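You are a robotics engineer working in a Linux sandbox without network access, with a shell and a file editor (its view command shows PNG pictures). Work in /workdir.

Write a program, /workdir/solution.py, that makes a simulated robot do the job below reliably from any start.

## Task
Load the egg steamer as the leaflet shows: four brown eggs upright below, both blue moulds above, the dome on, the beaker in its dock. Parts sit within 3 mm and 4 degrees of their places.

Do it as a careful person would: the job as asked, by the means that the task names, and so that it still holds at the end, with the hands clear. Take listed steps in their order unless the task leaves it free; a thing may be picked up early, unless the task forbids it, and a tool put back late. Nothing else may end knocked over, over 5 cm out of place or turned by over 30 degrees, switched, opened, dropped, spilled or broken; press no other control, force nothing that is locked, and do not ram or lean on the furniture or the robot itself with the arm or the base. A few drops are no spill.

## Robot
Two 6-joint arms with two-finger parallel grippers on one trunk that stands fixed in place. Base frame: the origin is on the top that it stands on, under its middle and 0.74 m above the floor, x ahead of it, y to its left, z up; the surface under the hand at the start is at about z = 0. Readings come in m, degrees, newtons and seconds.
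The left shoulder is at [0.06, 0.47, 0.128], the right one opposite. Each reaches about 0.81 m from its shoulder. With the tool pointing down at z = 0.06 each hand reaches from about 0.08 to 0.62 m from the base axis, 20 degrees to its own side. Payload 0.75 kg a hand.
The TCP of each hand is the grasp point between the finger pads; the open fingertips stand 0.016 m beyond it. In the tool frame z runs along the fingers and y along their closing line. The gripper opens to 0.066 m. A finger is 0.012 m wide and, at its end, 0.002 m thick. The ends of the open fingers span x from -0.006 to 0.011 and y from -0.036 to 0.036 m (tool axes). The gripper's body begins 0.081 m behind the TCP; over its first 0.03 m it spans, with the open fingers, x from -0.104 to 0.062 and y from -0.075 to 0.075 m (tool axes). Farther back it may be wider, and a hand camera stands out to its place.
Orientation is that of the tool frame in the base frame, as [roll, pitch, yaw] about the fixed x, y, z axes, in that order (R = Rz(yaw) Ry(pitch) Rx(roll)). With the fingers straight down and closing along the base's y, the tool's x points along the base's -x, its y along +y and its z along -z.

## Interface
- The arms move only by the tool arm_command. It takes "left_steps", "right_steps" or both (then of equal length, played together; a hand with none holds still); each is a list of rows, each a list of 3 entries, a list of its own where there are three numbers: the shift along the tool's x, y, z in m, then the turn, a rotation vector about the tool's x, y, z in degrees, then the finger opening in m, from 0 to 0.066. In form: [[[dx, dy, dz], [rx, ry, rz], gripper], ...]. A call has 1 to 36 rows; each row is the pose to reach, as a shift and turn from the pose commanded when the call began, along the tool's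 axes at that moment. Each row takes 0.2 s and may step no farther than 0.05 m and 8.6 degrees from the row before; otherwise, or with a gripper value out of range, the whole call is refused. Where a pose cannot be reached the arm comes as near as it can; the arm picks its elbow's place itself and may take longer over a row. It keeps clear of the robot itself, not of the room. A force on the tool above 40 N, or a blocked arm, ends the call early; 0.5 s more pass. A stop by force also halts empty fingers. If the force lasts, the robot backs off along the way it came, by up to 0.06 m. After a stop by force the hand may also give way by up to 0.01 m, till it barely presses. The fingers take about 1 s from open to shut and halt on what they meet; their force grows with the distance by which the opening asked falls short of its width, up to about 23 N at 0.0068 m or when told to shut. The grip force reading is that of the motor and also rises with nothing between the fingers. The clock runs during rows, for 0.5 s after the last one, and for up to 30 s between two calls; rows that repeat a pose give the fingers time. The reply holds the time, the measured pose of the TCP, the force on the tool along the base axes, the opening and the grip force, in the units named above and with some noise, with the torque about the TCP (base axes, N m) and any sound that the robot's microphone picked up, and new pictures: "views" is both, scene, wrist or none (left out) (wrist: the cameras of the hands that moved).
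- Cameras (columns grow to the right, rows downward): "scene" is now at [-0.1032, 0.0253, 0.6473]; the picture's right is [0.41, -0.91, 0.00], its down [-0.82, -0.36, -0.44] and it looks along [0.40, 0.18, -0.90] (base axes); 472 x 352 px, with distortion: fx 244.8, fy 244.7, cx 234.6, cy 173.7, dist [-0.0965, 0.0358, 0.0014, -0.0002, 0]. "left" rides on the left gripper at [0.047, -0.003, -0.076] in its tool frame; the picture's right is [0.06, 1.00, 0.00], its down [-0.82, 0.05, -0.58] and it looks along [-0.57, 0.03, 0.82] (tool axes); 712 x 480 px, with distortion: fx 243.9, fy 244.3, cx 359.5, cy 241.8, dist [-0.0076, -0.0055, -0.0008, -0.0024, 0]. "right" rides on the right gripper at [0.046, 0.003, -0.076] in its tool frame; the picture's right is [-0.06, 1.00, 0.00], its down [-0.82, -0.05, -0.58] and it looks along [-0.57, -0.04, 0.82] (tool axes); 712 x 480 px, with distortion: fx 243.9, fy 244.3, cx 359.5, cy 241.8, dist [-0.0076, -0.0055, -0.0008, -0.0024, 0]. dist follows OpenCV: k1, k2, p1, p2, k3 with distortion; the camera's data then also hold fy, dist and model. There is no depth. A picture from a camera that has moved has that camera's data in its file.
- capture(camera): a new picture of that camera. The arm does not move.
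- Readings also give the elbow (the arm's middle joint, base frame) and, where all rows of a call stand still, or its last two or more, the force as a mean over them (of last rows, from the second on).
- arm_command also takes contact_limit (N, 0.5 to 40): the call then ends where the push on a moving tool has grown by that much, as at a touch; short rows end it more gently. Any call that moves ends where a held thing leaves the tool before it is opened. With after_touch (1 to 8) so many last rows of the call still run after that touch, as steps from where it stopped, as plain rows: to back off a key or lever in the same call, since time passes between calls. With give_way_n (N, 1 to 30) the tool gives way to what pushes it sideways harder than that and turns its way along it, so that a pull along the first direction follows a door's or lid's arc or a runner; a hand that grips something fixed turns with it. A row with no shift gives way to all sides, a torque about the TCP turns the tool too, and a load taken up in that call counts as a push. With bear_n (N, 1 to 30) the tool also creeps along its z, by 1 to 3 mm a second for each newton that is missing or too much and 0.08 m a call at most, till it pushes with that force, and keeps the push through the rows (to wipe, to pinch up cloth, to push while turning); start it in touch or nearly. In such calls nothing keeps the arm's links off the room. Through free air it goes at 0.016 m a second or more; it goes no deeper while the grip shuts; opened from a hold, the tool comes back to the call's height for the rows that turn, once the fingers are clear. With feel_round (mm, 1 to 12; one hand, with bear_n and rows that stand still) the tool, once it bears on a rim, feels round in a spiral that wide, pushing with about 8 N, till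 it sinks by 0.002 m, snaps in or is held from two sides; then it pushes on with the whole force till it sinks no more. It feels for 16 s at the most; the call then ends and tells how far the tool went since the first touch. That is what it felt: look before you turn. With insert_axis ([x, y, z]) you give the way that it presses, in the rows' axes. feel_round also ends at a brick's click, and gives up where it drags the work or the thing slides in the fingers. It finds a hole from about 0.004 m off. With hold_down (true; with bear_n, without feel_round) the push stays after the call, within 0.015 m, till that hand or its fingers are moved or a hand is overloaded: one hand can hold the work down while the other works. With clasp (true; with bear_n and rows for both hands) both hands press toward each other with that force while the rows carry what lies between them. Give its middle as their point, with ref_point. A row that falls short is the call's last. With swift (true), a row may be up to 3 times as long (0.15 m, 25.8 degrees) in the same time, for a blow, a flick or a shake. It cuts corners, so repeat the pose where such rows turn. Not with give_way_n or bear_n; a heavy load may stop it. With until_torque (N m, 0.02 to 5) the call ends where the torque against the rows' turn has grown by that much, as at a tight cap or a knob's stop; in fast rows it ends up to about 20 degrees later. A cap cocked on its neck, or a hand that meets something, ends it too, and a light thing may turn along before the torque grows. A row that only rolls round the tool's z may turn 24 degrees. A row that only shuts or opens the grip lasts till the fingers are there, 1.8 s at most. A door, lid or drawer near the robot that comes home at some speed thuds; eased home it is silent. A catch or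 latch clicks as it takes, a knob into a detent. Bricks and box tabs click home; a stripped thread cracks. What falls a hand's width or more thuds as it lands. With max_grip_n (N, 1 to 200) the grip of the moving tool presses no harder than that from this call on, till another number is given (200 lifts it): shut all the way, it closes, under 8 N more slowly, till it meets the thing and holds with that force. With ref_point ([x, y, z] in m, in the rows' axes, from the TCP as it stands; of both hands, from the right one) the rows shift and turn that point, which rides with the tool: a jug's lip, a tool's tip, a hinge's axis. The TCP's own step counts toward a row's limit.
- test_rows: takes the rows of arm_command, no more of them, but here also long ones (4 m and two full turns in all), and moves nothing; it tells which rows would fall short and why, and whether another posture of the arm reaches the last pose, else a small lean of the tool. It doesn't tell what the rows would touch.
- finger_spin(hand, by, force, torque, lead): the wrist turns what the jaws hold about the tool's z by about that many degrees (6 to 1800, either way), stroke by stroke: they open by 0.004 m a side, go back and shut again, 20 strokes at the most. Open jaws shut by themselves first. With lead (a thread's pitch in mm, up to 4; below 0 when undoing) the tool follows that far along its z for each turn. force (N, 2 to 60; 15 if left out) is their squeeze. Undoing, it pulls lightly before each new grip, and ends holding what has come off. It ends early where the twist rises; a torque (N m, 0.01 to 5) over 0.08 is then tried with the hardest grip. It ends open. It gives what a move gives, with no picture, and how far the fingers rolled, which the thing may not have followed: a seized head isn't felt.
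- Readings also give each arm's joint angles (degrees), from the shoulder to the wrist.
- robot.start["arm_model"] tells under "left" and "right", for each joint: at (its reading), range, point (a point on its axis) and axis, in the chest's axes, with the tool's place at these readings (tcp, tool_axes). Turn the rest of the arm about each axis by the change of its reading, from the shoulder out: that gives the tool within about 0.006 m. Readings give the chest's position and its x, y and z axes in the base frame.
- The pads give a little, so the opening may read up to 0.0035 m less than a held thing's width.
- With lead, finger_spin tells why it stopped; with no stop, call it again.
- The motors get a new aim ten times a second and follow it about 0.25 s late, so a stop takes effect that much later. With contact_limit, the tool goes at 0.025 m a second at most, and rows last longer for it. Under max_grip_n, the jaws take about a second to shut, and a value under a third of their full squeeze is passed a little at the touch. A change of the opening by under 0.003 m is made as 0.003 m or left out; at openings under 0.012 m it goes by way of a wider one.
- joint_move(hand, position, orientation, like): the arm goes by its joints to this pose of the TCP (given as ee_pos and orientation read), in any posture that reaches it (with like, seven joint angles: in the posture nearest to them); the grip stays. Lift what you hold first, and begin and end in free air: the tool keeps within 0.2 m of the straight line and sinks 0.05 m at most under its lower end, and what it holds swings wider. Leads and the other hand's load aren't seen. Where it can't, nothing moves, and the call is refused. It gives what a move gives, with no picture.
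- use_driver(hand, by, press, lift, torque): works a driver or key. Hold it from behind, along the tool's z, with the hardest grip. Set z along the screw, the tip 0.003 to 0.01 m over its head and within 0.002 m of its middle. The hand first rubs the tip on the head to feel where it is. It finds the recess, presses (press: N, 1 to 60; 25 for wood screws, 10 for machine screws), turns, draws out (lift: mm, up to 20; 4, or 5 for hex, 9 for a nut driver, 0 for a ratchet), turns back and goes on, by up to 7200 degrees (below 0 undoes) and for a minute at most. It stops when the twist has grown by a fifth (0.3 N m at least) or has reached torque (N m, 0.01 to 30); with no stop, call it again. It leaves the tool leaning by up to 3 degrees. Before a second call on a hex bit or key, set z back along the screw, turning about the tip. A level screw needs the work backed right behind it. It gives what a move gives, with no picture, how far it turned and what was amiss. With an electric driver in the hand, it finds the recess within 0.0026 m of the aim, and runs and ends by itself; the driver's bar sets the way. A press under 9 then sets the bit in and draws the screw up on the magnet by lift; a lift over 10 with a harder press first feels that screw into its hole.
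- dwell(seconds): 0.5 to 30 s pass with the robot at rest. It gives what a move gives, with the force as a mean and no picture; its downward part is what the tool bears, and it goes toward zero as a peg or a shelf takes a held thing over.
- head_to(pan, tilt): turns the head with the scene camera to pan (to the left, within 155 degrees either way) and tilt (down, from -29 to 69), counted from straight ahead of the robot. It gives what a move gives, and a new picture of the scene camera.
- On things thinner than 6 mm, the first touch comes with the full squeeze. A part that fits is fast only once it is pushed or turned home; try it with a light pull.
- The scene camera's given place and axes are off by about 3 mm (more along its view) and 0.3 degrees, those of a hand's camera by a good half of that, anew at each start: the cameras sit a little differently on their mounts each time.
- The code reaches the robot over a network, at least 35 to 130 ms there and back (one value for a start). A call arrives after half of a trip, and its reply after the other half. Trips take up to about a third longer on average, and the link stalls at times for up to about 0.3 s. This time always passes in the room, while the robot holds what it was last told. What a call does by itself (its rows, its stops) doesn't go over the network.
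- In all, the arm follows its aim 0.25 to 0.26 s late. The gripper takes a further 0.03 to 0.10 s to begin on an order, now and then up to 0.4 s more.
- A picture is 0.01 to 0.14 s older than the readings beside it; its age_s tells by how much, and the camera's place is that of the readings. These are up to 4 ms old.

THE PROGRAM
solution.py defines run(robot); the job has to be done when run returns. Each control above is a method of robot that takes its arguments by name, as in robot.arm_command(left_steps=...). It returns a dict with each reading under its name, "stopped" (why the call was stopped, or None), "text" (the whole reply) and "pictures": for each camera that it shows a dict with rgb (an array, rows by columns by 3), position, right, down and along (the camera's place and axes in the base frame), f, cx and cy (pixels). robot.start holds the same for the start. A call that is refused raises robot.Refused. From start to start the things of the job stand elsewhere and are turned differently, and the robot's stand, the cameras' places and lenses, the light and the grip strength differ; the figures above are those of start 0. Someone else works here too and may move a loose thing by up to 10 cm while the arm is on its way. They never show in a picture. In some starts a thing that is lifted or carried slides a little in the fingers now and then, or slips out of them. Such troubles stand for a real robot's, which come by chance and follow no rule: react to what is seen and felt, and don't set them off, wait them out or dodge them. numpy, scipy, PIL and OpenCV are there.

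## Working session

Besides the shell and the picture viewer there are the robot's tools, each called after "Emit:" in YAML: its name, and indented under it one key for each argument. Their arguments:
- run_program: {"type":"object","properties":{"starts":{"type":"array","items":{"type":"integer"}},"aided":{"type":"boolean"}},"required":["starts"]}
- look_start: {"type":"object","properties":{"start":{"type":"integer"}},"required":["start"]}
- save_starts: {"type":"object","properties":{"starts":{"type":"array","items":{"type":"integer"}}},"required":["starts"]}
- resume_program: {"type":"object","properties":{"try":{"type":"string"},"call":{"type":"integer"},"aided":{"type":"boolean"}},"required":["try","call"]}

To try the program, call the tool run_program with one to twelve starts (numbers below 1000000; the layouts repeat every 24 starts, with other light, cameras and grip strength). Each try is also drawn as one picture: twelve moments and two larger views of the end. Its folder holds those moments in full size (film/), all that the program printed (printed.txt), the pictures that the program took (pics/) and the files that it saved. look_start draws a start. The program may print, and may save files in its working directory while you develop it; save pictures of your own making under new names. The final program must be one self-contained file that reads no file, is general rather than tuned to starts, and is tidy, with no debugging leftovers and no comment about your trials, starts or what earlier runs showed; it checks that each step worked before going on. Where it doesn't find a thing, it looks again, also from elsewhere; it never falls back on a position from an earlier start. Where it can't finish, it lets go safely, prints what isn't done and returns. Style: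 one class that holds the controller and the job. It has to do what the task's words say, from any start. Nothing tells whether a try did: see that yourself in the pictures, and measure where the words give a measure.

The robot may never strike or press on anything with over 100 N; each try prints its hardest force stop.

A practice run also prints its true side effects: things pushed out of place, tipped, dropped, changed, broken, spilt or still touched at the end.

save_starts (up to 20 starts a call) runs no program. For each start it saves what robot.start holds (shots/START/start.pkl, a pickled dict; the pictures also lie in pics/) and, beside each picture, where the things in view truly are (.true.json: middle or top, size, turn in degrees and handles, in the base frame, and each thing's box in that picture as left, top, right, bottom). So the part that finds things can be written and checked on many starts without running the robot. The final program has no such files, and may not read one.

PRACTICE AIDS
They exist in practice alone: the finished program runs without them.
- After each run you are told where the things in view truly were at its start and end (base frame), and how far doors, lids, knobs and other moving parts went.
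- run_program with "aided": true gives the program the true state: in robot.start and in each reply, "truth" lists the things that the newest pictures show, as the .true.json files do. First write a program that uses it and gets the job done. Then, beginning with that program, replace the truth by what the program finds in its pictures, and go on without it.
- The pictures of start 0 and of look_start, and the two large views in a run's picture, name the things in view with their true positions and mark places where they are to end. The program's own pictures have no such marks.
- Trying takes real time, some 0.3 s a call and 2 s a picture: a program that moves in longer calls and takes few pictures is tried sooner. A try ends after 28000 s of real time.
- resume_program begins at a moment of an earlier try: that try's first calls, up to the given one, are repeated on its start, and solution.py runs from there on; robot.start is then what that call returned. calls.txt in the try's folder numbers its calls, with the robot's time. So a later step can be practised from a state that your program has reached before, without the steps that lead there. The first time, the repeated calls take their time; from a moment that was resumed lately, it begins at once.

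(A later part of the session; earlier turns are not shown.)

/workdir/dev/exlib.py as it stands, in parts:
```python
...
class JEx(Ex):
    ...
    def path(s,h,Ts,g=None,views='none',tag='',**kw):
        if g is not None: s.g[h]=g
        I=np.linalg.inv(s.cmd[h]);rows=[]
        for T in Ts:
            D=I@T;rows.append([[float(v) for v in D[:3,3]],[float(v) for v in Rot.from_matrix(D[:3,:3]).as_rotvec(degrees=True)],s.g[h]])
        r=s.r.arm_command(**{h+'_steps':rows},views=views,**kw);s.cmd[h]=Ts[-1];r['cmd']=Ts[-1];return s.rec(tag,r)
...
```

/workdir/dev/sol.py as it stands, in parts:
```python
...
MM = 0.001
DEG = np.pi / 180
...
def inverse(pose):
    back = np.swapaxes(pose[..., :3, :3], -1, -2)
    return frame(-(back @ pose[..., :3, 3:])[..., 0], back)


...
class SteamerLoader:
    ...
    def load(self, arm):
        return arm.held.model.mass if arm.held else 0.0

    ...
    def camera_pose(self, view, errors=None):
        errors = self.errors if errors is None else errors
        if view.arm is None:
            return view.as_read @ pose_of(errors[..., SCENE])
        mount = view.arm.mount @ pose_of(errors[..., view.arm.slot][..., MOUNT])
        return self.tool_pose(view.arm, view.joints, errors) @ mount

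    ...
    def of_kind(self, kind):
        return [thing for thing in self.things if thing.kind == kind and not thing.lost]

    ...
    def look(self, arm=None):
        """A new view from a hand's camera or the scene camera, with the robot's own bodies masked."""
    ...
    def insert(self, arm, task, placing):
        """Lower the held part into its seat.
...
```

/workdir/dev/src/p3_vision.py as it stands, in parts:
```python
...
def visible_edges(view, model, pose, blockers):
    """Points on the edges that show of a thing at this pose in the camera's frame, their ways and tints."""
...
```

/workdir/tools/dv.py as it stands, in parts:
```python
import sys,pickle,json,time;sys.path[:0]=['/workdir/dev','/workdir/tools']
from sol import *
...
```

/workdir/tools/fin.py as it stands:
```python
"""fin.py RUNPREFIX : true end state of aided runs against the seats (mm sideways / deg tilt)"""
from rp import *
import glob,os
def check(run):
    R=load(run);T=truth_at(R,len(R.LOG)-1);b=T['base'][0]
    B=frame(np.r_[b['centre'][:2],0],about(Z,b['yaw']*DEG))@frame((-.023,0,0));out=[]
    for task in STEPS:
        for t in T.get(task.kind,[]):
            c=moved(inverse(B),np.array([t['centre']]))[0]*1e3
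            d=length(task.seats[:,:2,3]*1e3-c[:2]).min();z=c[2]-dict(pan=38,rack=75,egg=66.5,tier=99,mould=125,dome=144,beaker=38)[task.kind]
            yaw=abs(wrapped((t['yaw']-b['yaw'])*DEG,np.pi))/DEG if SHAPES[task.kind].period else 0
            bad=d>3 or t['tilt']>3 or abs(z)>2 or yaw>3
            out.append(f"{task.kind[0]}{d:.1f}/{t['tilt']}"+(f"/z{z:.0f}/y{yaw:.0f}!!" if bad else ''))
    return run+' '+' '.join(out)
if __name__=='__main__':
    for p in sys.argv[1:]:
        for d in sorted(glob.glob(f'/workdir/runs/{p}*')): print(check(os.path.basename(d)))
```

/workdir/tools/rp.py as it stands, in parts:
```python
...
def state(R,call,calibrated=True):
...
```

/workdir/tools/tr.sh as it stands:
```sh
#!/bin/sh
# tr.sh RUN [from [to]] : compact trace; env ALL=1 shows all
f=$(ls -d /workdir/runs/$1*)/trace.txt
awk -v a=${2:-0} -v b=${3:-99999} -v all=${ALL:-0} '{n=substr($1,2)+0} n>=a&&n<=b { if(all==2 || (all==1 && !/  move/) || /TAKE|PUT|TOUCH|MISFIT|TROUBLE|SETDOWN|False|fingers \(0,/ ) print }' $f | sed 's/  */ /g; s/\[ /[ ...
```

Emit:
run_program:
  starts: [74,75,76,77,78,79,80,81,82,83,84,85]
  aided: true

```text
start 74: the program ran to its end; ended at 440 s after 284 calls; force stops 0; side effects: none; picture: runs/040_start74/film.png
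truly, at the start (base frame, m): egg steamer base middle [0.386, 0.137, 0.031], turned -91.0 degrees; water pan middle [0.273, 0.353, 0.01], turned -3.0 degrees; egg rack middle [0.427, 0.36, 0.025], turned -91.0 degrees; brown egg middle [0.1, 0.067, 0.028], turned -97.0 degrees; brown egg middle [0.134, -0.088, 0.028], turned 177.0 degrees; brown egg middle [0.135, -0.161, 0.028], turned -17.0 degrees; brown egg middle [0.299, -0.089, 0.031], turned -90.0 degrees; upper tier middle [0.411, -0.072, 0.045], turned -89.0 degrees; blue egg bite mould middle [0.25, 0.198, 0.015], turned 119.0 degrees; blue egg bite mould middle [0.095, 0.153, 0.015], turned -98.0 degrees; steamer dome middle [0.388, 0.519, 0.034], turned 0.0 degrees; water beaker middle [0.166, 0.09, 0.03], turned 120.0 degrees; wooden egg holder middle [0.265, -0.055, 0.01], turned -90.0 degrees; waffle iron top middle [0.344, -0.24, 0.012], turned -90.0 degrees; leaflet middle [0.616, 0.143, 0.133], turned -91.0 degrees; lamp cap middle [0.205, -0.38, 0.008], turned -90.0 degrees
truly, at the end (base frame, m): egg steamer base middle [0.386, 0.137, 0.031], turned -91.0 degrees; egg rack middle [0.387, 0.16, 0.075], turned -91.0 degrees; brown egg middle [0.358, 0.194, 0.066], turned -139.0 degrees; brown egg middle [0.357, 0.126, 0.066], turned 68.0 degrees; upper tier middle [0.387, 0.159, 0.099], turned -91.0 degrees; blue egg bite mould middle [0.386, 0.123, 0.125], turned 102.0 degrees; blue egg bite mould middle [0.388, 0.195, 0.125], turned -63.0 degrees; steamer dome middle [0.386, 0.158, 0.144], turned -91.0 degrees; water beaker middle [0.385, 0.057, 0.038], turned 120.0 degrees; clamp knob middle [0.21, -0.5, 0.011], turned -90.0 degrees; pin cap middle [0.205, -0.44, 0.009], turned -90.0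 degrees; lower waffle plate middle [0.305, -0.405, 0.006], turned -90.0 degrees; lamp cap middle [0.205, -0.38, 0.008], turned -90.0 degrees; waffle iron base middle [0.382, -0.59, 0.045], turned -90.0 degrees; upper waffle plate middle [0.44, -0.405, 0.023], turned -90.0 degrees; waffle iron top middle [0.344, -0.24, 0.012], turned -90.0 degrees
The steamer is loaded.
cpu 61.255940873 calls 285 pictures 112

start 75: the program ran to its end; ended at 429 s after 291 calls; force stops 0; side effects: none; picture: runs/040_start75/film.png
truly, at the start (base frame, m): egg steamer base middle [0.39, 0.128, 0.031], turned -94.0 degrees; water pan middle [0.253, 0.327, 0.01], turned -91.0 degrees; egg rack middle [0.413, 0.327, 0.025], turned -97.0 degrees; brown egg middle [0.159, 0.103, 0.028], turned -129.0 degrees; brown egg middle [0.125, -0.093, 0.028], turned -163.0 degrees; brown egg middle [0.106, -0.008, 0.028], turned 42.0 degrees; brown egg middle [0.212, -0.177, 0.028], turned 129.0 degrees; upper tier middle [0.415, -0.08, 0.045], turned -87.0 degrees; blue egg bite mould middle [0.219, 0.209, 0.015], turned -5.0 degrees; blue egg bite mould middle [0.233, 0.111, 0.015], turned -96.0 degrees; steamer dome middle [0.426, 0.514, 0.034], turned -19.0 degrees; water beaker middle [0.132, 0.292, 0.03], turned 96.0 degrees; wooden egg holder middle [0.265, -0.055, 0.01], turned -90.0 degrees; waffle iron top middle [0.344, -0.24, 0.012], turned -90.0 degrees; leaflet middle [0.612, 0.106, 0.133], turned -90.0 degrees; lamp cap middle [0.205, -0.38, 0.008], turned -90.0 degrees
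truly, at the end (base frame, m): egg steamer base middle [0.39, 0.128, 0.031], turned -94.0 degrees; egg rack middle [0.391, 0.152, 0.075], turned -93.0 degrees; brown egg middle [0.363, 0.187, 0.066], turned -93.0 degrees; brown egg middle [0.359, 0.119, 0.067], turned -86.0 degrees; upper tier middle [0.392, 0.15, 0.099], turned -94.0 degrees; blue egg bite mould middle [0.389, 0.114, 0.125], turned -3.0 degrees; blue egg bite mould middle [0.394, 0.186, 0.125], turned -112.0 degrees; steamer dome middle [0.391, 0.15, 0.144], turned -94.0 degrees; water beaker middle [0.385, 0.048, 0.038], turned 46.0 degrees; clamp knob middle [0.21, -0.5, 0.011], turned -90.0 degrees; pin cap middle [0.205, -0.44, 0.009], turned -90.0 degrees; lower waffle plate middle [0.305, -0.405, 0.006], turned -90.0 degrees; lamp cap middle [0.205, -0.38, 0.008], turned -90.0 degrees; waffle iron base middle [0.382, -0.59, 0.045], turned -90.0 degrees; upper waffle plate middle [0.44, -0.405, 0.023], turned -90.0 degrees; waffle iron top middle [0.344, -0.24, 0.012], turned -90.0 degrees
The steamer is loaded.
cpu 64.55282659000001 calls 292 pictures 110

start 76: the program ran to its end; ended at 445 s after 289 calls; force stops 0; side effects: none; picture: runs/040_start76/film.png
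truly, at the start (base frame, m): egg steamer base middle [0.371, 0.125, 0.031], turned -89.0 degrees; water pan middle [0.11, 0.278, 0.01], turned 151.0 degrees; egg rack middle [0.418, 0.312, 0.025], turned -179.0 degrees; brown egg middle [0.116, 0.151, 0.028], turned -32.0 degrees; brown egg middle [0.122, 0.06, 0.028], turned -37.0 degrees; brown egg middle [0.25, 0.263, 0.028], turned 13.0 degrees; brown egg middle [0.309, -0.091, 0.031], turned -86.0 degrees; upper tier middle [0.43, -0.07, 0.045], turned -90.0 degrees; blue egg bite mould middle [0.247, 0.347, 0.015], turned 84.0 degrees; blue egg bite mould middle [0.198, 0.121, 0.015], turned -69.0 degrees; steamer dome middle [0.279, 0.513, 0.034], turned -99.0 degrees; water beaker middle [0.143, -0.103, 0.03], turned 2.0 degrees; wooden egg holder middle [0.273, -0.06, 0.01], turned -86.0 degrees; waffle iron top middle [0.344, -0.24, 0.012], turned -90.0 degrees; leaflet middle [0.606, 0.183, 0.133], turned -90.0 degrees; lower waffle plate middle [0.305, -0.405, 0.006], turned -90.0 degrees
truly, at the end (base frame, m): egg steamer base middle [0.371, 0.125, 0.031], turned -89.0 degrees; egg rack middle [0.371, 0.148, 0.075], turned 90.0 degrees; brown egg middle [0.341, 0.182, 0.067], turned 14.0 degrees; brown egg middle [0.341, 0.114, 0.067], turned -34.0 degrees; upper tier middle [0.372, 0.148, 0.099], turned -90.0 degrees; blue egg bite mould middle [0.371, 0.112, 0.125], turned 60.0 degrees; blue egg bite mould middle [0.371, 0.184, 0.125], turned -47.0 degrees; steamer dome middle [0.371, 0.149, 0.144], turned -90.0 degrees; water beaker middle [0.372, 0.046, 0.038], turned 2.0 degrees; clamp knob middle [0.21, -0.5, 0.011], turned -90.0 degrees; pin cap middle [0.205, -0.44, 0.009], turned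 -90.0 degrees; lower waffle plate middle [0.305, -0.405, 0.006], turned -90.0 degrees; lamp cap middle [0.205, -0.38, 0.008], turned -90.0 degrees; waffle iron base middle [0.382, -0.59, 0.045], turned -90.0 degrees; upper waffle plate middle [0.44, -0.405, 0.023], turned -90.0 degrees; waffle iron top middle [0.344, -0.24, 0.012], turned -90.0 degrees
The steamer is loaded.
cpu 65.810391067 calls 290 pictures 110

start 77: the program ran to its end; ended at 465 s after 305 calls; force stops 0; side effects: none; picture: runs/040_start77/film.png
truly, at the start (base frame, m): egg steamer base middle [0.349, 0.238, 0.031], turned -88.0 degrees; water pan middle [0.254, 0.446, 0.01], turned 72.0 degrees; egg rack middle [0.419, 0.447, 0.025], turned -90.0 degrees; brown egg middle [0.223, 0.183, 0.028], turned -158.0 degrees; brown egg middle [0.149, -0.049, 0.028], turned -29.0 degrees; brown egg middle [0.231, 0.011, 0.031], turned -90.0 degrees; brown egg middle [0.299, 0.011, 0.031], turned -90.0 degrees; upper tier middle [0.546, 0.046, 0.045], turned -84.0 degrees; blue egg bite mould middle [0.103, 0.261, 0.015], turned 178.0 degrees; blue egg bite mould middle [0.213, 0.264, 0.015], turned -14.0 degrees; steamer dome middle [0.295, 0.61, 0.034], turned 4.0 degrees; water beaker middle [0.151, 0.072, 0.03], turned 164.0 degrees; waffle iron base middle [0.382, -0.49, 0.045], turned -90.0 degrees; leaflet middle [0.619, -0.46, 0.133], turned -90.0 degrees; upper waffle plate middle [0.44, -0.305, 0.023], turned -90.0 degrees; lower waffle plate middle [0.305, -0.305, 0.006], turned -90.0 degrees
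truly, at the end (base frame, m): egg steamer base middle [0.4, 0.26, 0.031], turned -89.0 degrees; water pan middle [0.399, 0.282, 0.038], turned 91.0 degrees; egg rack middle [0.401, 0.283, 0.075], turned -88.0 degrees; brown egg middle [0.432, 0.25, 0.067], turned -128.0 degrees; brown egg middle [0.37, 0.316, 0.067], turned 19.0 degrees; brown egg middle [0.372, 0.248, 0.067], turned -10.0 degrees; upper tier middle [0.401, 0.282, 0.099], turned -89.0 degrees; blue egg bite mould middle [0.402, 0.247, 0.125], turned -165.0 degrees; blue egg bite mould middle [0.401, 0.319, 0.125], turned -6.0 degrees; steamer dome middle [0.4, 0.282, 0.144], turned -89.0 degrees; water beaker middle [0.402, 0.18, 0.038], turned 150.0 degrees; clamp knob middle [0.21, -0.4, 0.011], turned -90.0 degrees; waffle iron base middle [0.382, -0.49, 0.045], turned -90.0 degrees; pin cap middle [0.205, -0.34, 0.009], turned -90.0 degrees; drip tray middle [0.267, -0.64, 0.01], turned -90.0 degrees; lower waffle plate middle [0.305, -0.305, 0.006], turned -90.0 degrees
Trouble: the base isn't where it was
The steamer is loaded.
cpu 69.816586077 calls 306 pictures 118

start 78: the program ran to its end; ended at 434 s after 302 calls; force stops 0; side effects: none; picture: runs/040_start78/film.png
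truly, at the start (base frame, m): egg steamer base middle [0.355, 0.152, 0.031], turned -90.0 degrees; water pan middle [0.192, 0.33, 0.01], turned -84.0 degrees; egg rack middle [0.404, 0.348, 0.025], turned -87.0 degrees; brown egg middle [0.046, -0.098, 0.028], turned 109.0 degrees; brown egg middle [0.286, -0.007, 0.031], turned -94.0 degrees; brown egg middle [0.118, -0.018, 0.028], turned 14.0 degrees; brown egg middle [0.281, -0.075, 0.031], turned -94.0 degrees; upper tier middle [0.433, -0.086, 0.045], turned -92.0 degrees; blue egg bite mould middle [0.138, 0.182, 0.015], turned 46.0 degrees; blue egg bite mould middle [0.221, 0.152, 0.015], turned -162.0 degrees; steamer dome middle [0.35, 0.506, 0.034], turned 89.0 degrees; water beaker middle [0.238, 0.073, 0.03], turned 81.0 degrees; wooden egg holder middle [0.25, -0.038, 0.01], turned -94.0 degrees; waffle iron top middle [0.344, -0.24, 0.012], turned -90.0 degrees; leaflet middle [0.616, 0.145, 0.133], turned -91.0 degrees; lamp cap middle [0.205, -0.38, 0.008], turned -90.0 degrees
truly, at the end (base frame, m): egg steamer base middle [0.355, 0.152, 0.031], turned -90.0 degrees; water pan middle [0.357, 0.174, 0.038], turned -90.0 degrees; egg rack middle [0.356, 0.174, 0.075], turned -91.0 degrees; brown egg middle [0.386, 0.14, 0.067], turned -81.0 degrees; brown egg middle [0.327, 0.208, 0.067], turned 62.0 degrees; brown egg middle [0.326, 0.14, 0.066], turned -20.0 degrees; upper tier middle [0.356, 0.174, 0.099], turned -91.0 degrees; blue egg bite mould middle [0.357, 0.138, 0.125], turned 67.0 degrees; blue egg bite mould middle [0.357, 0.21, 0.125], turned 172.0 degrees; steamer dome middle [0.356, 0.174, 0.144], turned 89.0 degrees; water beaker middle [0.355, 0.072, 0.038], turned 60.0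 degrees; clamp knob middle [0.21, -0.5, 0.011], turned -90.0 degrees; pin cap middle [0.205, -0.44, 0.009], turned -90.0 degrees; lower waffle plate middle [0.305, -0.405, 0.006], turned -90.0 degrees; lamp cap middle [0.205, -0.38, 0.008], turned -90.0 degrees; waffle iron base middle [0.382, -0.59, 0.045], turned -90.0 degrees
The steamer is loaded.
cpu 65.645319651 calls 303 pictures 117

start 79: the program ran to its end; ended at 407 s after 277 calls; force stops 0; side effects: none; picture: runs/040_start79/film.png
truly, at the start (base frame, m): egg steamer base middle [0.335, 0.249, 0.031], turned -93.0 degrees; water pan middle [0.265, 0.435, 0.01], turned -90.0 degrees; egg rack middle [0.415, 0.448, 0.025], turned -89.0 degrees; brown egg middle [0.246, 0.062, 0.031], turned -85.0 degrees; brown egg middle [0.314, 0.069, 0.031], turned -85.0 degrees; brown egg middle [0.252, -0.006, 0.031], turned -85.0 degrees; brown egg middle [0.057, 0.111, 0.028], turned 175.0 degrees; upper tier middle [0.43, 0.03, 0.045], turned -90.0 degrees; blue egg bite mould middle [0.204, 0.319, 0.015], turned 125.0 degrees; blue egg bite mould middle [0.189, 0.167, 0.015], turned -2.0 degrees; steamer dome middle [0.31, 0.609, 0.034], turned -9.0 degrees; water beaker middle [0.129, 0.238, 0.03], turned -91.0 degrees; waffle iron base middle [0.382, -0.49, 0.045], turned -90.0 degrees; leaflet middle [0.619, -0.46, 0.133], turned -90.0 degrees; upper waffle plate middle [0.44, -0.305, 0.023], turned -90.0 degrees; lower waffle plate middle [0.305, -0.305, 0.006], turned -90.0 degrees
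truly, at the end (base frame, m): egg steamer base middle [0.335, 0.249, 0.031], turned -93.0 degrees; water pan middle [0.336, 0.272, 0.038], turned -93.0 degrees; egg rack middle [0.335, 0.271, 0.075], turned -93.0 degrees; brown egg middle [0.303, 0.239, 0.067], turned -17.0 degrees; brown egg middle [0.306, 0.307, 0.067], turned -42.0 degrees; brown egg middle [0.363, 0.236, 0.067], turned -147.0 degrees; upper tier middle [0.336, 0.27, 0.099], turned -93.0 degrees; blue egg bite mould middle [0.338, 0.306, 0.125], turned 120.0 degrees; blue egg bite mould middle [0.334, 0.235, 0.125], turned 3.0 degrees; steamer dome middle [0.336, 0.27, 0.144], turned -93.0 degrees; water beaker middle [0.331, 0.168, 0.038], turned -101.0 degrees; clamp knob middle [0.21, -0.4, 0.011], turned -90.0 degrees; waffle iron base middle [0.382, -0.49, 0.045], turned -90.0 degrees; pin cap middle [0.205, -0.34, 0.009], turned -90.0 degrees; drip tray middle [0.267, -0.64, 0.01], turned -90.0 degrees; lower waffle plate middle [0.305, -0.305, 0.006], turned -90.0 degrees
The steamer is loaded.
cpu 60.657196582999994 calls 278 pictures 108

start 80: the program ran to its end; ended at 465 s after 321 calls; force stops 0; side effects: none; picture: runs/040_start80/film.png
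truly, at the start (base frame, m): egg steamer base middle [0.349, 0.232, 0.031], turned -93.0 degrees; water pan middle [0.223, 0.439, 0.01], turned 93.0 degrees; egg rack middle [0.42, 0.44, 0.025], turned -90.0 degrees; brown egg middle [0.228, 0.19, 0.028], turned 94.0 degrees; brown egg middle [0.299, 0.079, 0.031], turned -90.0 degrees; brown egg middle [0.06, 0.123, 0.028], turned 8.0 degrees; brown egg middle [0.138, 0.064, 0.028], turned -22.0 degrees; upper tier middle [0.431, 0.029, 0.045], turned -89.0 degrees; blue egg bite mould middle [0.199, 0.267, 0.015], turned 5.0 degrees; blue egg bite mould middle [0.143, -0.03, 0.015], turned -171.0 degrees; steamer dome middle [0.357, 0.616, 0.034], turned 143.0 degrees; water beaker middle [0.123, 0.184, 0.03], turned -59.0 degrees; waffle iron base middle [0.382, -0.49, 0.045], turned -90.0 degrees; leaflet middle [0.619, -0.46, 0.133], turned -90.0 degrees; upper waffle plate middle [0.44, -0.305, 0.023], turned -90.0 degrees; lower waffle plate middle [0.305, -0.305, 0.006], turned -90.0 degrees
truly, at the end (base frame, m): egg steamer base middle [0.349, 0.232, 0.031], turned -93.0 degrees; water pan middle [0.35, 0.253, 0.038], turned 87.0 degrees; egg rack middle [0.35, 0.255, 0.075], turned -94.0 degrees; brown egg middle [0.318, 0.223, 0.067], turned -52.0 degrees; brown egg middle [0.322, 0.291, 0.066], turned 44.0 degrees; brown egg middle [0.378, 0.22, 0.066], turned 17.0 degrees; upper tier middle [0.351, 0.253, 0.099], turned -93.0 degrees; blue egg bite mould middle [0.353, 0.29, 0.125], turned 18.0 degrees; blue egg bite mould middle [0.349, 0.218, 0.125], turned -153.0 degrees; steamer dome middle [0.352, 0.253, 0.144], turned 87.0 degrees; water beaker middle [0.345, 0.151, 0.038], turned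 -68.0 degrees; clamp knob middle [0.21, -0.4, 0.011], turned -90.0 degrees; waffle iron base middle [0.382, -0.49, 0.045], turned -90.0 degrees; pin cap middle [0.205, -0.34, 0.009], turned -90.0 degrees; lower waffle plate middle [0.305, -0.305, 0.006], turned -90.0 degrees; drip tray middle [0.267, -0.64, 0.01], turned -90.0 degrees
Trouble: the egg doesn't sit well
The steamer is loaded.
cpu 71.074128474 calls 322 pictures 128

start 81: the program ran to its end; ended at 411 s after 276 calls; force stops 0; side effects: none; picture: runs/040_start81/film.png
truly, at the start (base frame, m): egg steamer base middle [0.389, 0.19, 0.031], turned -84.0 degrees; water pan middle [0.264, 0.383, 0.01], turned -92.0 degrees; egg rack middle [0.422, 0.414, 0.025], turned -94.0 degrees; brown egg middle [0.129, 0.123, 0.028], turned 7.0 degrees; brown egg middle [0.079, 0.056, 0.028], turned -110.0 degrees; brown egg middle [0.223, -0.044, 0.031], turned -80.0 degrees; brown egg middle [0.14, -0.122, 0.028], turned 5.0 degrees; upper tier middle [0.415, -0.011, 0.045], turned -88.0 degrees; blue egg bite mould middle [0.105, 0.261, 0.015], turned -93.0 degrees; blue egg bite mould middle [0.233, 0.24, 0.015], turned -130.0 degrees; steamer dome middle [0.249, 0.55, 0.034], turned 154.0 degrees; water beaker middle [0.245, 0.112, 0.03], turned 52.0 degrees; waffle iron base middle [0.382, -0.54, 0.045], turned -90.0 degrees; upper waffle plate middle [0.44, -0.355, 0.023], turned -90.0 degrees; lower waffle plate middle [0.305, -0.355, 0.006], turned -90.0 degrees; leaflet middle [0.619, -0.51, 0.133], turned -90.0 degrees
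truly, at the end (base frame, m): egg steamer base middle [0.389, 0.19, 0.031], turned -84.0 degrees; egg rack middle [0.388, 0.213, 0.075], turned -84.0 degrees; brown egg middle [0.421, 0.182, 0.067], turned 40.0 degrees; brown egg middle [0.354, 0.243, 0.066], turned -151.0 degrees; brown egg middle [0.362, 0.176, 0.066], turned 96.0 degrees; upper tier middle [0.388, 0.212, 0.099], turned -84.0 degrees; blue egg bite mould middle [0.391, 0.176, 0.125], turned -64.0 degrees; blue egg bite mould middle [0.383, 0.248, 0.125], turned -118.0 degrees; steamer dome middle [0.387, 0.211, 0.144], turned 96.0 degrees; water beaker middle [0.398, 0.11, 0.038], turned 6.0 degrees; clamp knob middle [0.21, -0.45, 0.011], turned -90.0 degrees; pin cap middle [0.205, -0.39, 0.009], turned -90.0 degrees; waffle iron base middle [0.382, -0.54, 0.045], turned -90.0 degrees; lower waffle plate middle [0.305, -0.355, 0.006], turned -90.0 degrees; lamp cap middle [0.205, -0.33, 0.008], turned -90.0 degrees; drip tray middle [0.267, -0.69, 0.01], turned -90.0 degrees
The steamer is loaded.
cpu 59.013246805 calls 277 pictures 110

start 82: the program ran to its end; ended at 423 s after 275 calls; force stops 0; side effects: none; picture: runs/040_start82/film.png
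truly, at the start (base frame, m): egg steamer base middle [0.368, 0.238, 0.031], turned -96.0 degrees; water pan middle [0.265, 0.435, 0.01], turned -90.0 degrees; egg rack middle [0.42, 0.44, 0.025], turned -90.0 degrees; brown egg middle [0.221, 0.262, 0.028], turned -22.0 degrees; brown egg middle [0.115, 0.207, 0.028], turned 154.0 degrees; brown egg middle [0.231, 0.011, 0.031], turned -90.0 degrees; brown egg middle [0.299, 0.011, 0.031], turned -90.0 degrees; upper tier middle [0.415, 0.024, 0.045], turned -98.0 degrees; blue egg bite mould middle [0.135, 0.126, 0.015], turned 63.0 degrees; blue egg bite mould middle [0.112, -0.021, 0.015], turned -37.0 degrees; steamer dome middle [0.299, 0.615, 0.034], turned 43.0 degrees; water beaker middle [0.16, 0.382, 0.03], turned 92.0 degrees; waffle iron base middle [0.382, -0.49, 0.045], turned -90.0 degrees; leaflet middle [0.619, -0.46, 0.133], turned -90.0 degrees; upper waffle plate middle [0.44, -0.305, 0.023], turned -90.0 degrees; clamp knob middle [0.21, -0.4, 0.011], turned -90.0 degrees
truly, at the end (base frame, m): egg steamer base middle [0.35, 0.213, 0.031], turned -97.0 degrees; water pan middle [0.352, 0.235, 0.038], turned -97.0 degrees; egg rack middle [0.354, 0.235, 0.075], turned -97.0 degrees; brown egg middle [0.379, 0.198, 0.067], turned -18.0 degrees; brown egg middle [0.328, 0.273, 0.066], turned -165.0 degrees; brown egg middle [0.32, 0.205, 0.067], turned -11.0 degrees; upper tier middle [0.354, 0.235, 0.099], turned -97.0 degrees; blue egg bite mould middle [0.35, 0.199, 0.125], turned 79.0 degrees; blue egg bite mould middle [0.359, 0.271, 0.125], turned -14.0 degrees; steamer dome middle [0.354, 0.234, 0.144], turned -98.0 degrees; water beaker middle [0.341, 0.133, 0.038], turned 72.0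 degrees; clamp knob middle [0.21, -0.4, 0.011], turned -90.0 degrees; waffle iron base middle [0.382, -0.49, 0.045], turned -90.0 degrees; pin cap middle [0.205, -0.34, 0.009], turned -90.0 degrees; drip tray middle [0.267, -0.64, 0.01], turned -90.0 degrees; lower waffle plate middle [0.305, -0.305, 0.006], turned -90.0 degrees
The steamer is loaded.
cpu 62.170314858 calls 276 pictures 112

start 83: the program ran to its end; ended at 425 s after 294 calls; force stops 0; side effects: none; picture: runs/040_start83/film.png
truly, at the start (base frame, m): egg steamer base middle [0.391, 0.229, 0.031], turned -86.0 degrees; water pan middle [0.272, 0.435, 0.01], turned -93.0 degrees; egg rack middle [0.42, 0.44, 0.025], turned -90.0 degrees; brown egg middle [0.243, 0.252, 0.028], turned 115.0 degrees; brown egg middle [0.116, 0.073, 0.028], turned 52.0 degrees; brown egg middle [0.243, -0.01, 0.031], turned -87.0 degrees; brown egg middle [0.203, -0.104, 0.028], turned 5.0 degrees; upper tier middle [0.43, 0.03, 0.045], turned -90.0 degrees; blue egg bite mould middle [0.124, 0.356, 0.015], turned 118.0 degrees; blue egg bite mould middle [0.138, 0.253, 0.015], turned -44.0 degrees; steamer dome middle [0.335, 0.616, 0.034], turned -146.0 degrees; water beaker middle [0.223, 0.174, 0.03], turned -23.0 degrees; waffle iron base middle [0.382, -0.49, 0.045], turned -90.0 degrees; leaflet middle [0.619, -0.46, 0.133], turned -90.0 degrees; upper waffle plate middle [0.44, -0.305, 0.023], turned -90.0 degrees; lower waffle plate middle [0.305, -0.305, 0.006], turned -90.0 degrees
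truly, at the end (base frame, m): egg steamer base middle [0.391, 0.229, 0.031], turned -86.0 degrees; egg rack middle [0.39, 0.251, 0.075], turned -86.0 degrees; brown egg middle [0.358, 0.283, 0.067], turned 143.0 degrees; brown egg middle [0.422, 0.219, 0.066], turned 94.0 degrees; brown egg middle [0.362, 0.215, 0.066], turned 71.0 degrees; upper tier middle [0.39, 0.251, 0.099], turned -86.0 degrees; blue egg bite mould middle [0.387, 0.287, 0.125], turned 107.0 degrees; blue egg bite mould middle [0.392, 0.215, 0.125], turned -18.0 degrees; steamer dome middle [0.391, 0.251, 0.144], turned 94.0 degrees; water beaker middle [0.396, 0.149, 0.038], turned -65.0 degrees; clamp knob middle [0.21, -0.4, 0.011], turned -90.0 degrees; waffle iron base middle [0.382, -0.49, 0.045], turned -90.0 degrees; pin cap middle [0.205, -0.34, 0.009], turned -90.0 degrees; drip tray middle [0.267, -0.64, 0.01], turned -90.0 degrees; lower waffle plate middle [0.305, -0.305, 0.006], turned -90.0 degrees; lamp cap middle [0.205, -0.28, 0.008], turned -90.0 degrees
Trouble: the mould doesn't sit well
The steamer is loaded.
cpu 61.785482579 calls 295 pictures 118

start 84: the program ran to its end; ended at 624 s after 389 calls; force stops 0; side effects: none; picture: runs/040_start84/film.png
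truly, at the start (base frame, m): egg steamer base middle [0.386, 0.129, 0.031], turned -85.0 degrees; water pan middle [0.27, 0.346, 0.01], turned 76.0 degrees; egg rack middle [0.42, 0.34, 0.025], turned -90.0 degrees; brown egg middle [0.165, 0.004, 0.028], turned -9.0 degrees; brown egg middle [0.062, -0.088, 0.028], turned -62.0 degrees; brown egg middle [0.165, 0.212, 0.028], turned 49.0 degrees; brown egg middle [0.305, -0.116, 0.031], turned -89.0 degrees; upper tier middle [0.432, -0.072, 0.045], turned -89.0 degrees; blue egg bite mould middle [0.167, 0.127, 0.015], turned -10.0 degrees; blue egg bite mould middle [0.068, 0.243, 0.015], turned 102.0 degrees; steamer dome middle [0.4, 0.522, 0.034], turned 4.0 degrees; water beaker middle [0.257, 0.213, 0.03], turned 24.0 degrees; wooden egg holder middle [0.27, -0.083, 0.01], turned -89.0 degrees; waffle iron top middle [0.344, -0.24, 0.012], turned -90.0 degrees; leaflet middle [0.614, 0.189, 0.133], turned -91.0 degrees; lamp cap middle [0.205, -0.38, 0.008], turned -90.0 degrees
truly, at the end (base frame, m): egg steamer base middle [0.34, 0.101, 0.031], turned -86.0 degrees; egg rack middle [0.337, 0.123, 0.075], turned -85.0 degrees; brown egg middle [0.37, 0.092, 0.067], turned 23.0 degrees; brown egg middle [0.31, 0.087, 0.067], turned 15.0 degrees; brown egg middle [0.305, 0.155, 0.066], turned 70.0 degrees; brown egg middle [0.364, 0.159, 0.066], turned -130.0 degrees; upper tier middle [0.338, 0.123, 0.099], turned -85.0 degrees; blue egg bite mould middle [0.334, 0.159, 0.125], turned 10.0 degrees; blue egg bite mould middle [0.34, 0.087, 0.125], turned 142.0 degrees; steamer dome middle [0.337, 0.123, 0.144], turned -85.0 degrees; water beaker middle [0.346, 0.021, 0.038], turned 31.0 degrees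; clamp knob middle [0.21, -0.5, 0.011], turned -90.0 degrees; pin cap middle [0.205, -0.44, 0.009], turned -90.0 degrees; lamp cap middle [0.205, -0.38, 0.008], turned -90.0 degrees; lower waffle plate middle [0.305, -0.405, 0.006], turned -90.0 degrees; waffle iron base middle [0.382, -0.59, 0.045], turned -90.0 degrees
Trouble: the egg doesn't sit well
Trouble: the left arm was stopped: stopped in row 17 (left hand): the arm was blocked; the commanded pose is now the measured one
Trouble: the left arm was stopped: stopped in row 5 (left hand): the arm was blocked (upper arm on something outside); the commanded pose is now the measured one
Trouble: the beaker has moved
The steamer is loaded.
cpu 101.042249292 calls 390 pictures 147

start 85: the program ran to its end; ended at 475 s after 327 calls; force stops 0; side effects: none; picture: runs/040_start85/film.png
truly, at the start (base frame, m): egg steamer base middle [0.384, 0.135, 0.031], turned -90.0 degrees; water pan middle [0.28, 0.34, 0.01], turned -91.0 degrees; egg rack middle [0.427, 0.327, 0.025], turned -92.0 degrees; brown egg middle [0.16, 0.138, 0.028], turned 56.0 degrees; brown egg middle [0.091, 0.13, 0.028], turned 174.0 degrees; brown egg middle [0.154, 0.215, 0.028], turned -139.0 degrees; brown egg middle [0.138, -0.091, 0.028], turned 19.0 degrees; upper tier middle [0.416, -0.072, 0.045], turned -99.0 degrees; blue egg bite mould middle [0.229, 0.212, 0.015], turned -89.0 degrees; blue egg bite mould middle [0.241, 0.118, 0.015], turned -92.0 degrees; steamer dome middle [0.383, 0.517, 0.034], turned -44.0 degrees; water beaker middle [0.237, 0.052, 0.03], turned -109.0 degrees; wooden egg holder middle [0.265, -0.055, 0.01], turned -90.0 degrees; leaflet middle [0.613, 0.165, 0.133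], turned -88.0 degrees; waffle iron top middle [0.344, -0.24, 0.012], turned -90.0 degrees; lamp cap middle [0.205, -0.38, 0.008], turned -90.0 degrees
truly, at the end (base frame, m): egg steamer base middle [0.384, 0.135, 0.031], turned -90.0 degrees; egg rack middle [0.384, 0.157, 0.075], turned -90.0 degrees; brown egg middle [0.354, 0.191, 0.067], turned 52.0 degrees; brown egg middle [0.354, 0.123, 0.066], turned 90.0 degrees; upper tier middle [0.384, 0.157, 0.099], turned -90.0 degrees; blue egg bite mould middle [0.384, 0.193, 0.125], turned -83.0 degrees; blue egg bite mould middle [0.384, 0.121, 0.125], turned -107.0 degrees; steamer dome middle [0.385, 0.156, 0.144], turned -90.0 degrees; water beaker middle [0.384, 0.055, 0.038], turned -103.0 degrees; clamp knob middle [0.21, -0.5, 0.011], turned -90.0 degrees; pin cap middle [0.205, -0.44, 0.009], turned -90.0 degrees; lamp cap middle [0.205, -0.38, 0.008], turned -90.0 degrees; lower waffle plate middle [0.305, -0.405, 0.006], turned -90.0 degrees; waffle iron base middle [0.382, -0.59, 0.045], turned -90.0 degrees; upper waffle plate middle [0.44, -0.405, 0.023], turned -90.0 degrees; waffle iron top middle [0.344, -0.24, 0.012], turned -90.0 degrees
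Trouble: the left arm was stopped: stopped in row 6 (left hand): the held thing left the tool; the commanded pose is now the measured one
Trouble: the beaker isn't where it was
The steamer is loaded.
cpu 71.882053078 calls 328 pictures 129
```

```bash
cd /workdir; python tools/fin.py 040; tools/tr.sh 040_start84 | grep -n TROUBLE; 
```

```text
040_start74 p0.4/0 r0.6/0 e1.1/1 e1.3/1 e1.1/0 e1.3/1 t1.2/0 m1.4/0 m1.0/0 d2.0/0 b0.7/0
040_start75 p0.4/0 r1.2/0 e1.1/0 e0.3/1 e1.1/2 e1.5/2 t1.0/0 m0.9/0 m1.0/0 d1.1/0 b0.7/0
040_start76 p1.7/0 r0.4/0 e1.1/1 e1.1/0 e0.6/1 e0.5/2 t1.4/0 m1.0/0 m0.2/0 d1.1/0 b1.6/0
040_start77 p1.2/0 r1.4/0 e1.9/2 e1.9/1 e1.1/0 e1.1/1 t1.7/0 m2.0/0 m1.8/0 d1.1/0 b0.8/0
040_start78 p2.2/0 r1.4/0 e1.4/0 e2.8/1 e2.2/1 e1.4/0 t1.4/0 m2.2/0 m2.2/0 d1.4/0 b0.6/0
040_start79 p0.2/0 r1.5/0 e1.6/1 e1.5/0 e2.0/1 e2.1/0 t2.0/0 m1.1/0 m1.9/0 d2.0/0 b0.6/0
040_start80 p2.0/0 r0.2/0 e0.5/2 e0.6/1 e0.4/0 e0.7/2 t2.1/0 m1.2/0 m1.3/0 d2.7/0 b0.6/0
040_start81 p1.7/0 r1.4/0 e1.0/0 e1.7/0 e1.0/0 e1.1/0 t1.7/0 m0.7/0 m1.2/0 d1.9/0 b0.6/0
040_start82 p1.2/0 r1.5/0 e0.9/0 e1.3/1 e1.6/1 e0.7/1 t1.5/0 m1.9/0 m1.9/0 d2.2/0 b0.8/0
040_start83 p0.6/0 r1.1/0 e1.2/1 e0.9/0 e1.2/2 e1.4/0 t1.1/0 m1.0/0 m0.9/0 d1.9/0 b0.7/0
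040_start84 p1.4/0 r1.7/0 e0.7/1 e2.2/0 e1.3/2 e1.3/2 t1.0/0 m2.1/0 m1.4/0 d1.7/0 b0.6/0
040_start85 p1.4/0 r1.0/0 e1.0/0 e1.0/1 e1.0/0 e1.0/0 t1.0/0 m1.0/0 m1.0/0 d2.2/0 b0.6/0
42:[182 t274] TROUBLE the egg doesn't sit well
85:[338 t512] TROUBLE the left arm was stopped: stopped in row 17 (left hand): the arm was blocked; the commanded pose is now the measured one
86:[340 t516] TROUBLE the left arm was stopped: stopped in row 5 (left hand): the arm was blocked (upper arm on something outside); the commanded pose is now the measured on
90:[354 t550] TROUBLE the beaker has moved
```

```bash
cd /workdir; cat tools/fin.py; ALL=2 C=200 tools/tr.sh 040_start84 328 356
```

```text
"""fin.py RUNPREFIX : true end state of aided runs against the seats (mm sideways / deg tilt)"""
from rp import *
import glob,os
def check(run):
    R=load(run);T=truth_at(R,len(R.LOG)-1);b=T['base'][0]
    B=frame(np.r_[b['centre'][:2],0],about(Z,b['yaw']*DEG))@frame((-.023,0,0));out=[]
    for task in STEPS:
        for t in T.get(task.kind,[]):
            c=moved(inverse(B),np.array([t['centre']]))[0]*1e3
            d=length(task.seats[:,:2,3]*1e3-c[:2]).min();z=c[2]-dict(pan=38,rack=75,egg=66.5,tier=99,mould=125,dome=144,beaker=38)[task.kind]
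            yaw=abs(wrapped((t['yaw']-b['yaw'])*DEG,np.pi))/DEG if SHAPES[task.kind].period else 0
            bad=d>3 or t['tilt']>3 or abs(z)>2 or yaw>3
            out.append(f"{task.kind[0]}{d:.1f}/{t['tilt']}"+(f"/z{z:.0f}/y{yaw:.0f}!!" if bad else ''))
    return run+' '+' '.join(out)
if __name__=='__main__':
    for p in sys.argv[1:]:
        for d in sorted(glob.glob(f'/workdir/runs/{p}*')): print(check(os.path.basename(d)))
[328 t491] fingers (0, 8) gap 0.0344 6.9
[329 t493] move l [269.2 225.3 91.5] miss [-0.2 0.9 0.5] [0.2 0.1 0.] F [0.2, -0.2, -4.4]
[330 t493] see l beaker* True n51 m0.81 s2 [1.6 -0.1 -1.1 0.1 -0.4 0.5] | true [257. 214. 61.] tilt 0 est-true [15. 8.4 -0.2]
[330 t493] SETDOWN left beaker 76
[331 t501] move l [169.1 64.7 86.5] miss [1. -0. -2.4] [-0.2 -0.1 0.1] F [-1.3, 4.2, -0.7]
[332 t501] see l base None n19 m0.39 s6 [0.3 -1.2 1.1 0.6 -0.4 0.] 
[332 t501] see l beaker* True n51 m0.85 s1 [0.1 -1.1 -1.1 -0.9 1. 0.3] | true [148. 57. 52.] tilt 1 est-true [22.4 2.2 1.]
[333 t503] move l [169. 64.7 66.6] miss [0.2 0.9 -1.2] [-0.2 0.1 0.1] F [0.4, -1.6, 1.5]
[334 t504] move l [169. 64.7 59.1] miss [0.4 -1.3 2.9] [-0.6 -0. -0.] F [-0.4, 1.3, 6.9]
[334 t504] TOUCH 2.9
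[335 t505] fingers (0.042166666666666665,) gap 0.0422 0.0
[336 t507] move l [169.1 63.9 105.2] miss [0.6 0.9 0.3] [0.2 -0. -0.2] F [-0.5, -0.1, -3.8]
[337 t507] see S beaker False n52 m0.30 s33 [-65.3 -80.4 221.8 6.9 -14.5 -0.2] | true [147. 57. 30.] tilt 0 est-true [23. 3. -0.]
[337 t507] search S beaker False [170. 60. 0.] -35 [0.09, 0.09, 0.08]
[338 t512] move l [250. 470. 270.] miss [-38.9 -185.1 -2.1] [-3. -7.9 -34.3] F [-1.1, 3.2, -2.9]
[338 t512] TROUBLE the left arm was stopped: stopped in row 17 (left hand): the arm was blocked; the commanded pose is now the measured one
[339 t512] search S beaker True [164.4 66.1 0.] 0 [0.35, 0.35, 0.35]
[339 t512] CHOOSE beaker right 1.45 cpu 0.4
[340 t516] move l [250. 470. 270.] miss [-25.9 -142.8 -3.7] [-1.4 -5.8 -26.2] F [-1.0, 2.1, 0.1]
[340 t516] TROUBLE the left arm was stopped: stopped in row 5 (left hand): the arm was blocked (upper arm on something outside); the commanded pose is now the measured one
[342 t521] move l [163.3 66. 90.] miss [-5.2 -3. 0.2] [-0.1 0. -0.4] F [-0.5, -1.0, 2.1]
[343 t521] see l base True n113 m0.74 s2 [1.1 0.2 -0.6 -0. 0.3 -0.1] 
[343 t521] see l tier None n14 m0.89 s2 [-0.8 1.5 0.7 0.4 0.2 0.2] | true [338. 123. 99.] tilt 0 est-true [19.1 13.3 -1.4]
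[343 t521] see l beaker True n74 m0.77 s35 n74 m0.79 s2 [5.7 -6.5 -0. -0.3 1.2 -1.1] | true [147. 57. 30.] tilt 0 est-true [22.6 2.6 0.]
[343 t521] CHOOSE beaker right 1.87 cpu 0.4
[344 t528] move l [250. 470. 270.] miss [2.4 -2.6 1.3] [0.2 0. -0.1] F [-3.0, -0.5, -2.5]
[345 t533] move r [278.5 -46.8 100.] miss [-0.5 2.7 2.9] [0.3 -0.1 0.1] F [0.7, 0.6, 1.9]
[346 t533] see r base True n111 m0.82 s25 [1.2 -23.7 3.1 0.3 1.1 -0.8] 
[346 t533] VOTE holder 2 -> 2 [45.] False
[346 t533] see r holder True n117 m0.77 s27 n117 m0.78 s1 [6.6 -1. -1. 0.4 0.3 1.9] | true [270. -83. 10.] tilt 0 est-true [27.1 6.6 -0.5]
[347 t538] move r [283.2 -49.5 100.] miss [0.9 -0.8 1.5] [-0.2 -0.1 0.2] F [5.1, 7.1, -0.3]
[348 t538] see r base None n25 m0.90 s24 [6.6 -3.4 5.2 0.2 1. -0.2] 
[348 t538] see r holder True n135 m0.81 s9 [-0.8 -1.8 -1.9 1.2 -0.2 -0.1] | true [270. -83. 10.] tilt 0 est-true [26.6 6.4 -0.5]
[349 t545] move r [282.9 -49.4 100.] miss [-1.5 -0.3 1.1] [0. 0.2 -0.1] F [-1.1, 0.8, 1.6]
[350 t545] see r base None n43 m0.88 s34 [2.1 -4. -0.6 0.7 -0.3 -0.7] 
[350 t545] see r holder True n139 m0.77 s39 n137 m0.78 s1 [-6. 1.9 -1.3 -0.1 0.1 -0.5] | true [270. -83. 10.] tilt 0 est-true [20.6 7.6 -0.5]
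[351 t548] move r [168.2 56.5 107.5] miss [-0.8 0.1 2.4] [0.2 0.3 -0.] F [1.3, 8.2, 1.3]
[352 t548] see r base False n68 m0.18 s13 [0.7 -3.2 -4.4 -0.4 0.1 -0.3] 
[352 t548] see r beaker True n75 m0.24 s22 n72 m0.75 s7 [2.5 14.4 2.4 -0.2 -1.7 16.4] | true [147. 57. 30.] tilt 0 est-true [24.7 18.5 0.]
[353 t550] move r [170.9 72.5 102.5] miss [-0.6 1. 0.9] [0.2 -0.1 0.] F [-1.4, -6.1, -0.6]
[354 t550] see r base False n57 m0.20 s3 [-0.2 -1.1 0.3 0.2 -0.4 -0.2] 
[354 t550] see r beaker True n71 m0.76 s17 n71 m0.81 s3 [-0.2 -4.7 1.7 -1.4 -1.7 10.8] | true [147. 57. 30.] tilt 0 est-true [24.7 14.8 0.]
[354 t550] TROUBLE the beaker has moved
[355 t557] move r [250. -470. 270.] miss [0.1 -0.9 -1.1] [0.3 0.2 -0.] F [-1.9, 0.5, -2.4]
[356 t557] search S leaflet True [516.3 205.8 0.] -2 [0.36, 0.34, 0.34]
[356 t557] search S base True [355.7 134.4 0.] -83 [0.52, 0.51, 0.51]
[356 t557] search S holder True [290.4 -75.7 0.] 2 [0.71, 0.71, 0.71]
[356 t557] search S beaker True [164.3 65.6 0.] 0 [0.35, 0.34, 0.34]
```

```bash
cd /workdir; cat > /tmp/s40.py <<'E'
import sys; sys.path.insert(0,'/workdir/tools')
from rp import *
np.set_printoptions(precision=1,suppress=True,linewidth=200)
R=load(sys.argv[1]);last=None
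U=np.repeat([MM,DEG],3)
for e in R.EV:
    if e['ev']=='fit':
        x=e['errors']; v=np.r_[x[:6]/DEG,x[36:]/U]
        if last is None or abs(v-last)[:6].max()>.6 or abs(v-last)[6:9].max()>2 or abs(v-last)[9:].max()>.25:
            print(e['call'],e['arm'],e['kind'],'L',v[:6],'S',v[6:]);last=v
E
python /tmp/s40.py 040_start84; tail -2 runs/040_start84/trace.txt | cut -c1-250; grep -o "^\[[0-9]* .*see [lr] [a-z]* True.*est-true.*" runs/040_start84/trace.txt | sed -E 's/ t[0-9]+\].*see / /; s/True.*\| true/ /; s/tilt [0-9]+//; s/  */ /g' | awk 'NR%9==0' | head -40
```

```text
6 left base L [0. 0. 0. 0. 0. 0.] S [0. 0. 0. 0. 0. 0.]
8 left base L [ 5.7  0.2 -0.5 -1.4 -0.5  0.7] S [0. 0. 0. 0. 0. 0.]
12 left pan L [ 5.9 -0.5 -0.  -1.6 -0.8 -0.8] S [0. 0. 0. 0. 0. 0.]
14 left pan L [ 5.2 -0.2  0.1 -1.7 -0.8 -0.9] S [0. 0. 0. 0. 0. 0.]
16 left pan L [ 5.2 -0.1  0.1 -1.8 -0.7 -1.6] S [0. 0. 0. 0. 0. 0.]
23 left pan L [ 5.2 -0.1  0.7 -1.9 -1.1 -1.5] S [0. 0. 0. 0. 0. 0.]
35 None holder L [ 5.1  0.2  0.6 -1.8 -1.3 -1.5] S [-2.4 -7.3  0.2  1.2 -0.4 -0.3]
35 None rack L [ 4.9  0.2  0.6 -1.8 -1.3 -1.5] S [-2.3 -6.4 -2.1  1.1 -0.4 -0. ]
35 None dome L [ 4.6  0.2  0.6 -1.8 -1.3 -1.5] S [-2.3 -6.9  2.2  0.8 -0.2 -0.3]
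35 None tier L [ 4.5  0.2  0.5 -1.8 -1.3 -1.5] S [-2.5 -6.9  4.6  0.7 -0.1 -0.6]
35 None egg L [ 4.2  0.2  0.6 -1.8 -1.3 -1.5] S [-2.6 -5.8  1.6  0.6 -0.1 -0.3]
35 None egg L [ 4.1  0.2  0.6 -1.8 -1.3 -1.5] S [-2.3 -4.7 -0.5  0.6 -0.1 -0.3]
35 None beaker L [ 4.   0.2  0.6 -1.8 -1.3 -1.5] S [-2.  -3.7 -2.7  0.5 -0.1 -0.3]
83 None holder L [ 3.6 -0.2  0.6 -1.9 -1.3 -1.3] S [-2.6 -5.7 -2.3  0.5 -0.1 -0.5]
142 None holder L [ 3.6  0.1  0.6 -2.  -1.1 -1.2] S [-1.9 -7.9 -2.5  0.4 -0.2 -0.6]
183 None mould L [ 3.6  0.1  0.5 -1.9 -1.  -1.2] S [-1.3 -8.4 -0.5  0.4 -0.2 -0.7]
275 None holder L [ 3.6  0.2  0.6 -2.  -0.9 -1.2] S [ -0.7 -10.7  -0.2   0.2  -0.2  -0.8]
339 None holder L [ 3.7  0.4  0.4 -2.  -1.  -1.2] S [ -0.4 -13.1   0.2   0.   -0.3  -0.9]
[389 t624] left errors [3.5, 0.24, 0.55, -2.02, -0.9, -1.22] [0.0, 0.0, -0.06, -0.28, 0.1, 0.0] [ 0.6 -0.  -3.1 -0.1 -0.1 -0.1] [[0.0, 0.11, 0.09, 0.36, 0.19, 0.3], [0.12, 0.16, 0.2, 0.11, 0.12, 0.11], [0.0, 0.06, 0.04, 0.04, 0.04, 0.0]]
[389 t624] right errors [-1.77, 3.22, -3.67, -0.29, 3.13, -0.8] [0.0, -0.01, -0.28, -0.73, 0.87, 0.0] [ 0.8  0.5  0.6 -0.   0.2  0.1] [[0.0, 0.11, 0.08, 0.33, 0.27, 0.3], [0.11, 0.32, 0.19, 0.16, 0.23, 0.14], [0.0, 0.05, 0.04, 0.04, 0.04, 0.0]]
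[60 l egg [165. 4. 28.] est-true [26.6 3.8 0. ]
[82 l egg [370. 92. 67.] est-true [22.2 15.5 -0.8]
[110 l rack [338. 124. 75.] est-true [19.9 12.4 0.1]
[139 l rack [337. 124. 75.] est-true [20.5 12.3 0. ]
[161 l rack [337. 124. 75.] est-true [20.3 12.2 -0. ]
[192 l rack [337. 123. 75.] est-true [20.3 13.2 0.1]
[227 l egg [364. 160. 66.] est-true [18.5 13.3 -1.2]
[263 l tier [338. 123. 99.] est-true [19. 13.7 -1.1]
[288 l tier [338. 123. 99.] est-true [18.9 13.6 -1.4]
[323 l beaker [257. 213. 30.] est-true [14.7 8.5 -0. ]
[358 l beaker [147. 57. 30.] est-true [22.3 3.1 0. ]
```

```bash
cd /workdir; cat > /tmp/s41.py <<'E'
import sys; sys.path.insert(0,'/workdir/tools')
from rp import *
import glob,os
np.set_printoptions(precision=1,suppress=True,linewidth=200)
for d in sorted(glob.glob('/workdir/runs/040*')):
    R=load(os.path.basename(d));out=[]
    for name in('left','right'):
        fs=[e for e in R.EV if e['ev']=='fit' and e['arm']==name]
        calls=sorted({e['call'] for e in fs})[:3]
        for c in calls:
            e=[x for x in fs if x['call']==c][-1]
            j,v=state(R,c)
            j.robot.reply={'pictures':{'scene':j.robot.start['pictures']['scene']}}
            sv=j.look();th=j.of_kind(e['kind'])[0]
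            rel=inverse(j.camera_pose(sv))@th.pose
            out.append(f"{name[0]}{e['kind'][0]} n{len(visible_edges(sv,th.model,rel,[])[0])} s{e['fit'].strain:.0f}")
    last=[e for e in R.EV if e['ev']=='fit'][-1]['errors']
    print(os.path.basename(d)[-2:],' | '.join(out),'waist',round(last[0]/DEG,1),'scene',last[36:39]*1e3)
E
python /tmp/s41.py
```

```text
74 lb n138 s2 | lb n167 s2 | lb n217 s3 | rh n60 s4 | rh n93 s2 | rh n71 s2 waist 0.6 scene [  2.3   0.6 -11.2]
75 lb n200 s1 | lb n173 s2 | lb n227 s1 waist -0.4 scene [-4.1 -0.6 -2.6]
76 lb n141 s2 | lb n177 s2 | lb n220 s1 | rh n74 s3 | rh n78 s2 | rh n74 s1 waist -1.0 scene [-1.5 -3.8 -3.5]
77 lm n35 s0 | lb n172 s1 | lb n215 s4 waist -0.0 scene [ 1.8  0.9 -7. ]
78 lb n212 s2 | lb n187 s2 | lb n223 s1 waist 0.6 scene [ 0.5  0.2 -8.7]
79 lb n159 s1 | lb n212 s0 | lb n248 s0 waist 0.5 scene [ 1.4 -1.7 -3.9]
80 lb n150 s3 | lb n203 s3 | lb n241 s1 waist 1.2 scene [ 1.5  2.4 -4.2]
81 lb n143 s1 | lb n241 s1 | lb n219 s1 waist 0.1 scene [ 0.1 -4.1 -1.2]
82 lb n198 s13 | lb n226 s3 | lb n258 s4 waist 1.4 scene [ 3.7 -1.1 -0.8]
83 lb n169 s2 | lb n261 s2 | lb n247 s3 waist -0.4 scene [-0.   1.1 -3.4]
84 lb n233 s33 | lb n254 s2 | lb n250 s3 | rh n108 s1 | rh n108 s9 | rh n84 s1 waist 3.5 scene [ -0.4 -13.3  -0.2]
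85 lb n129 s0 | lb n171 s1 | lb n219 s1 | rh n62 s3 | rh n70 s1 | rh n73 s3 waist -0.2 scene [-2.6 -4.6  1.2]
```

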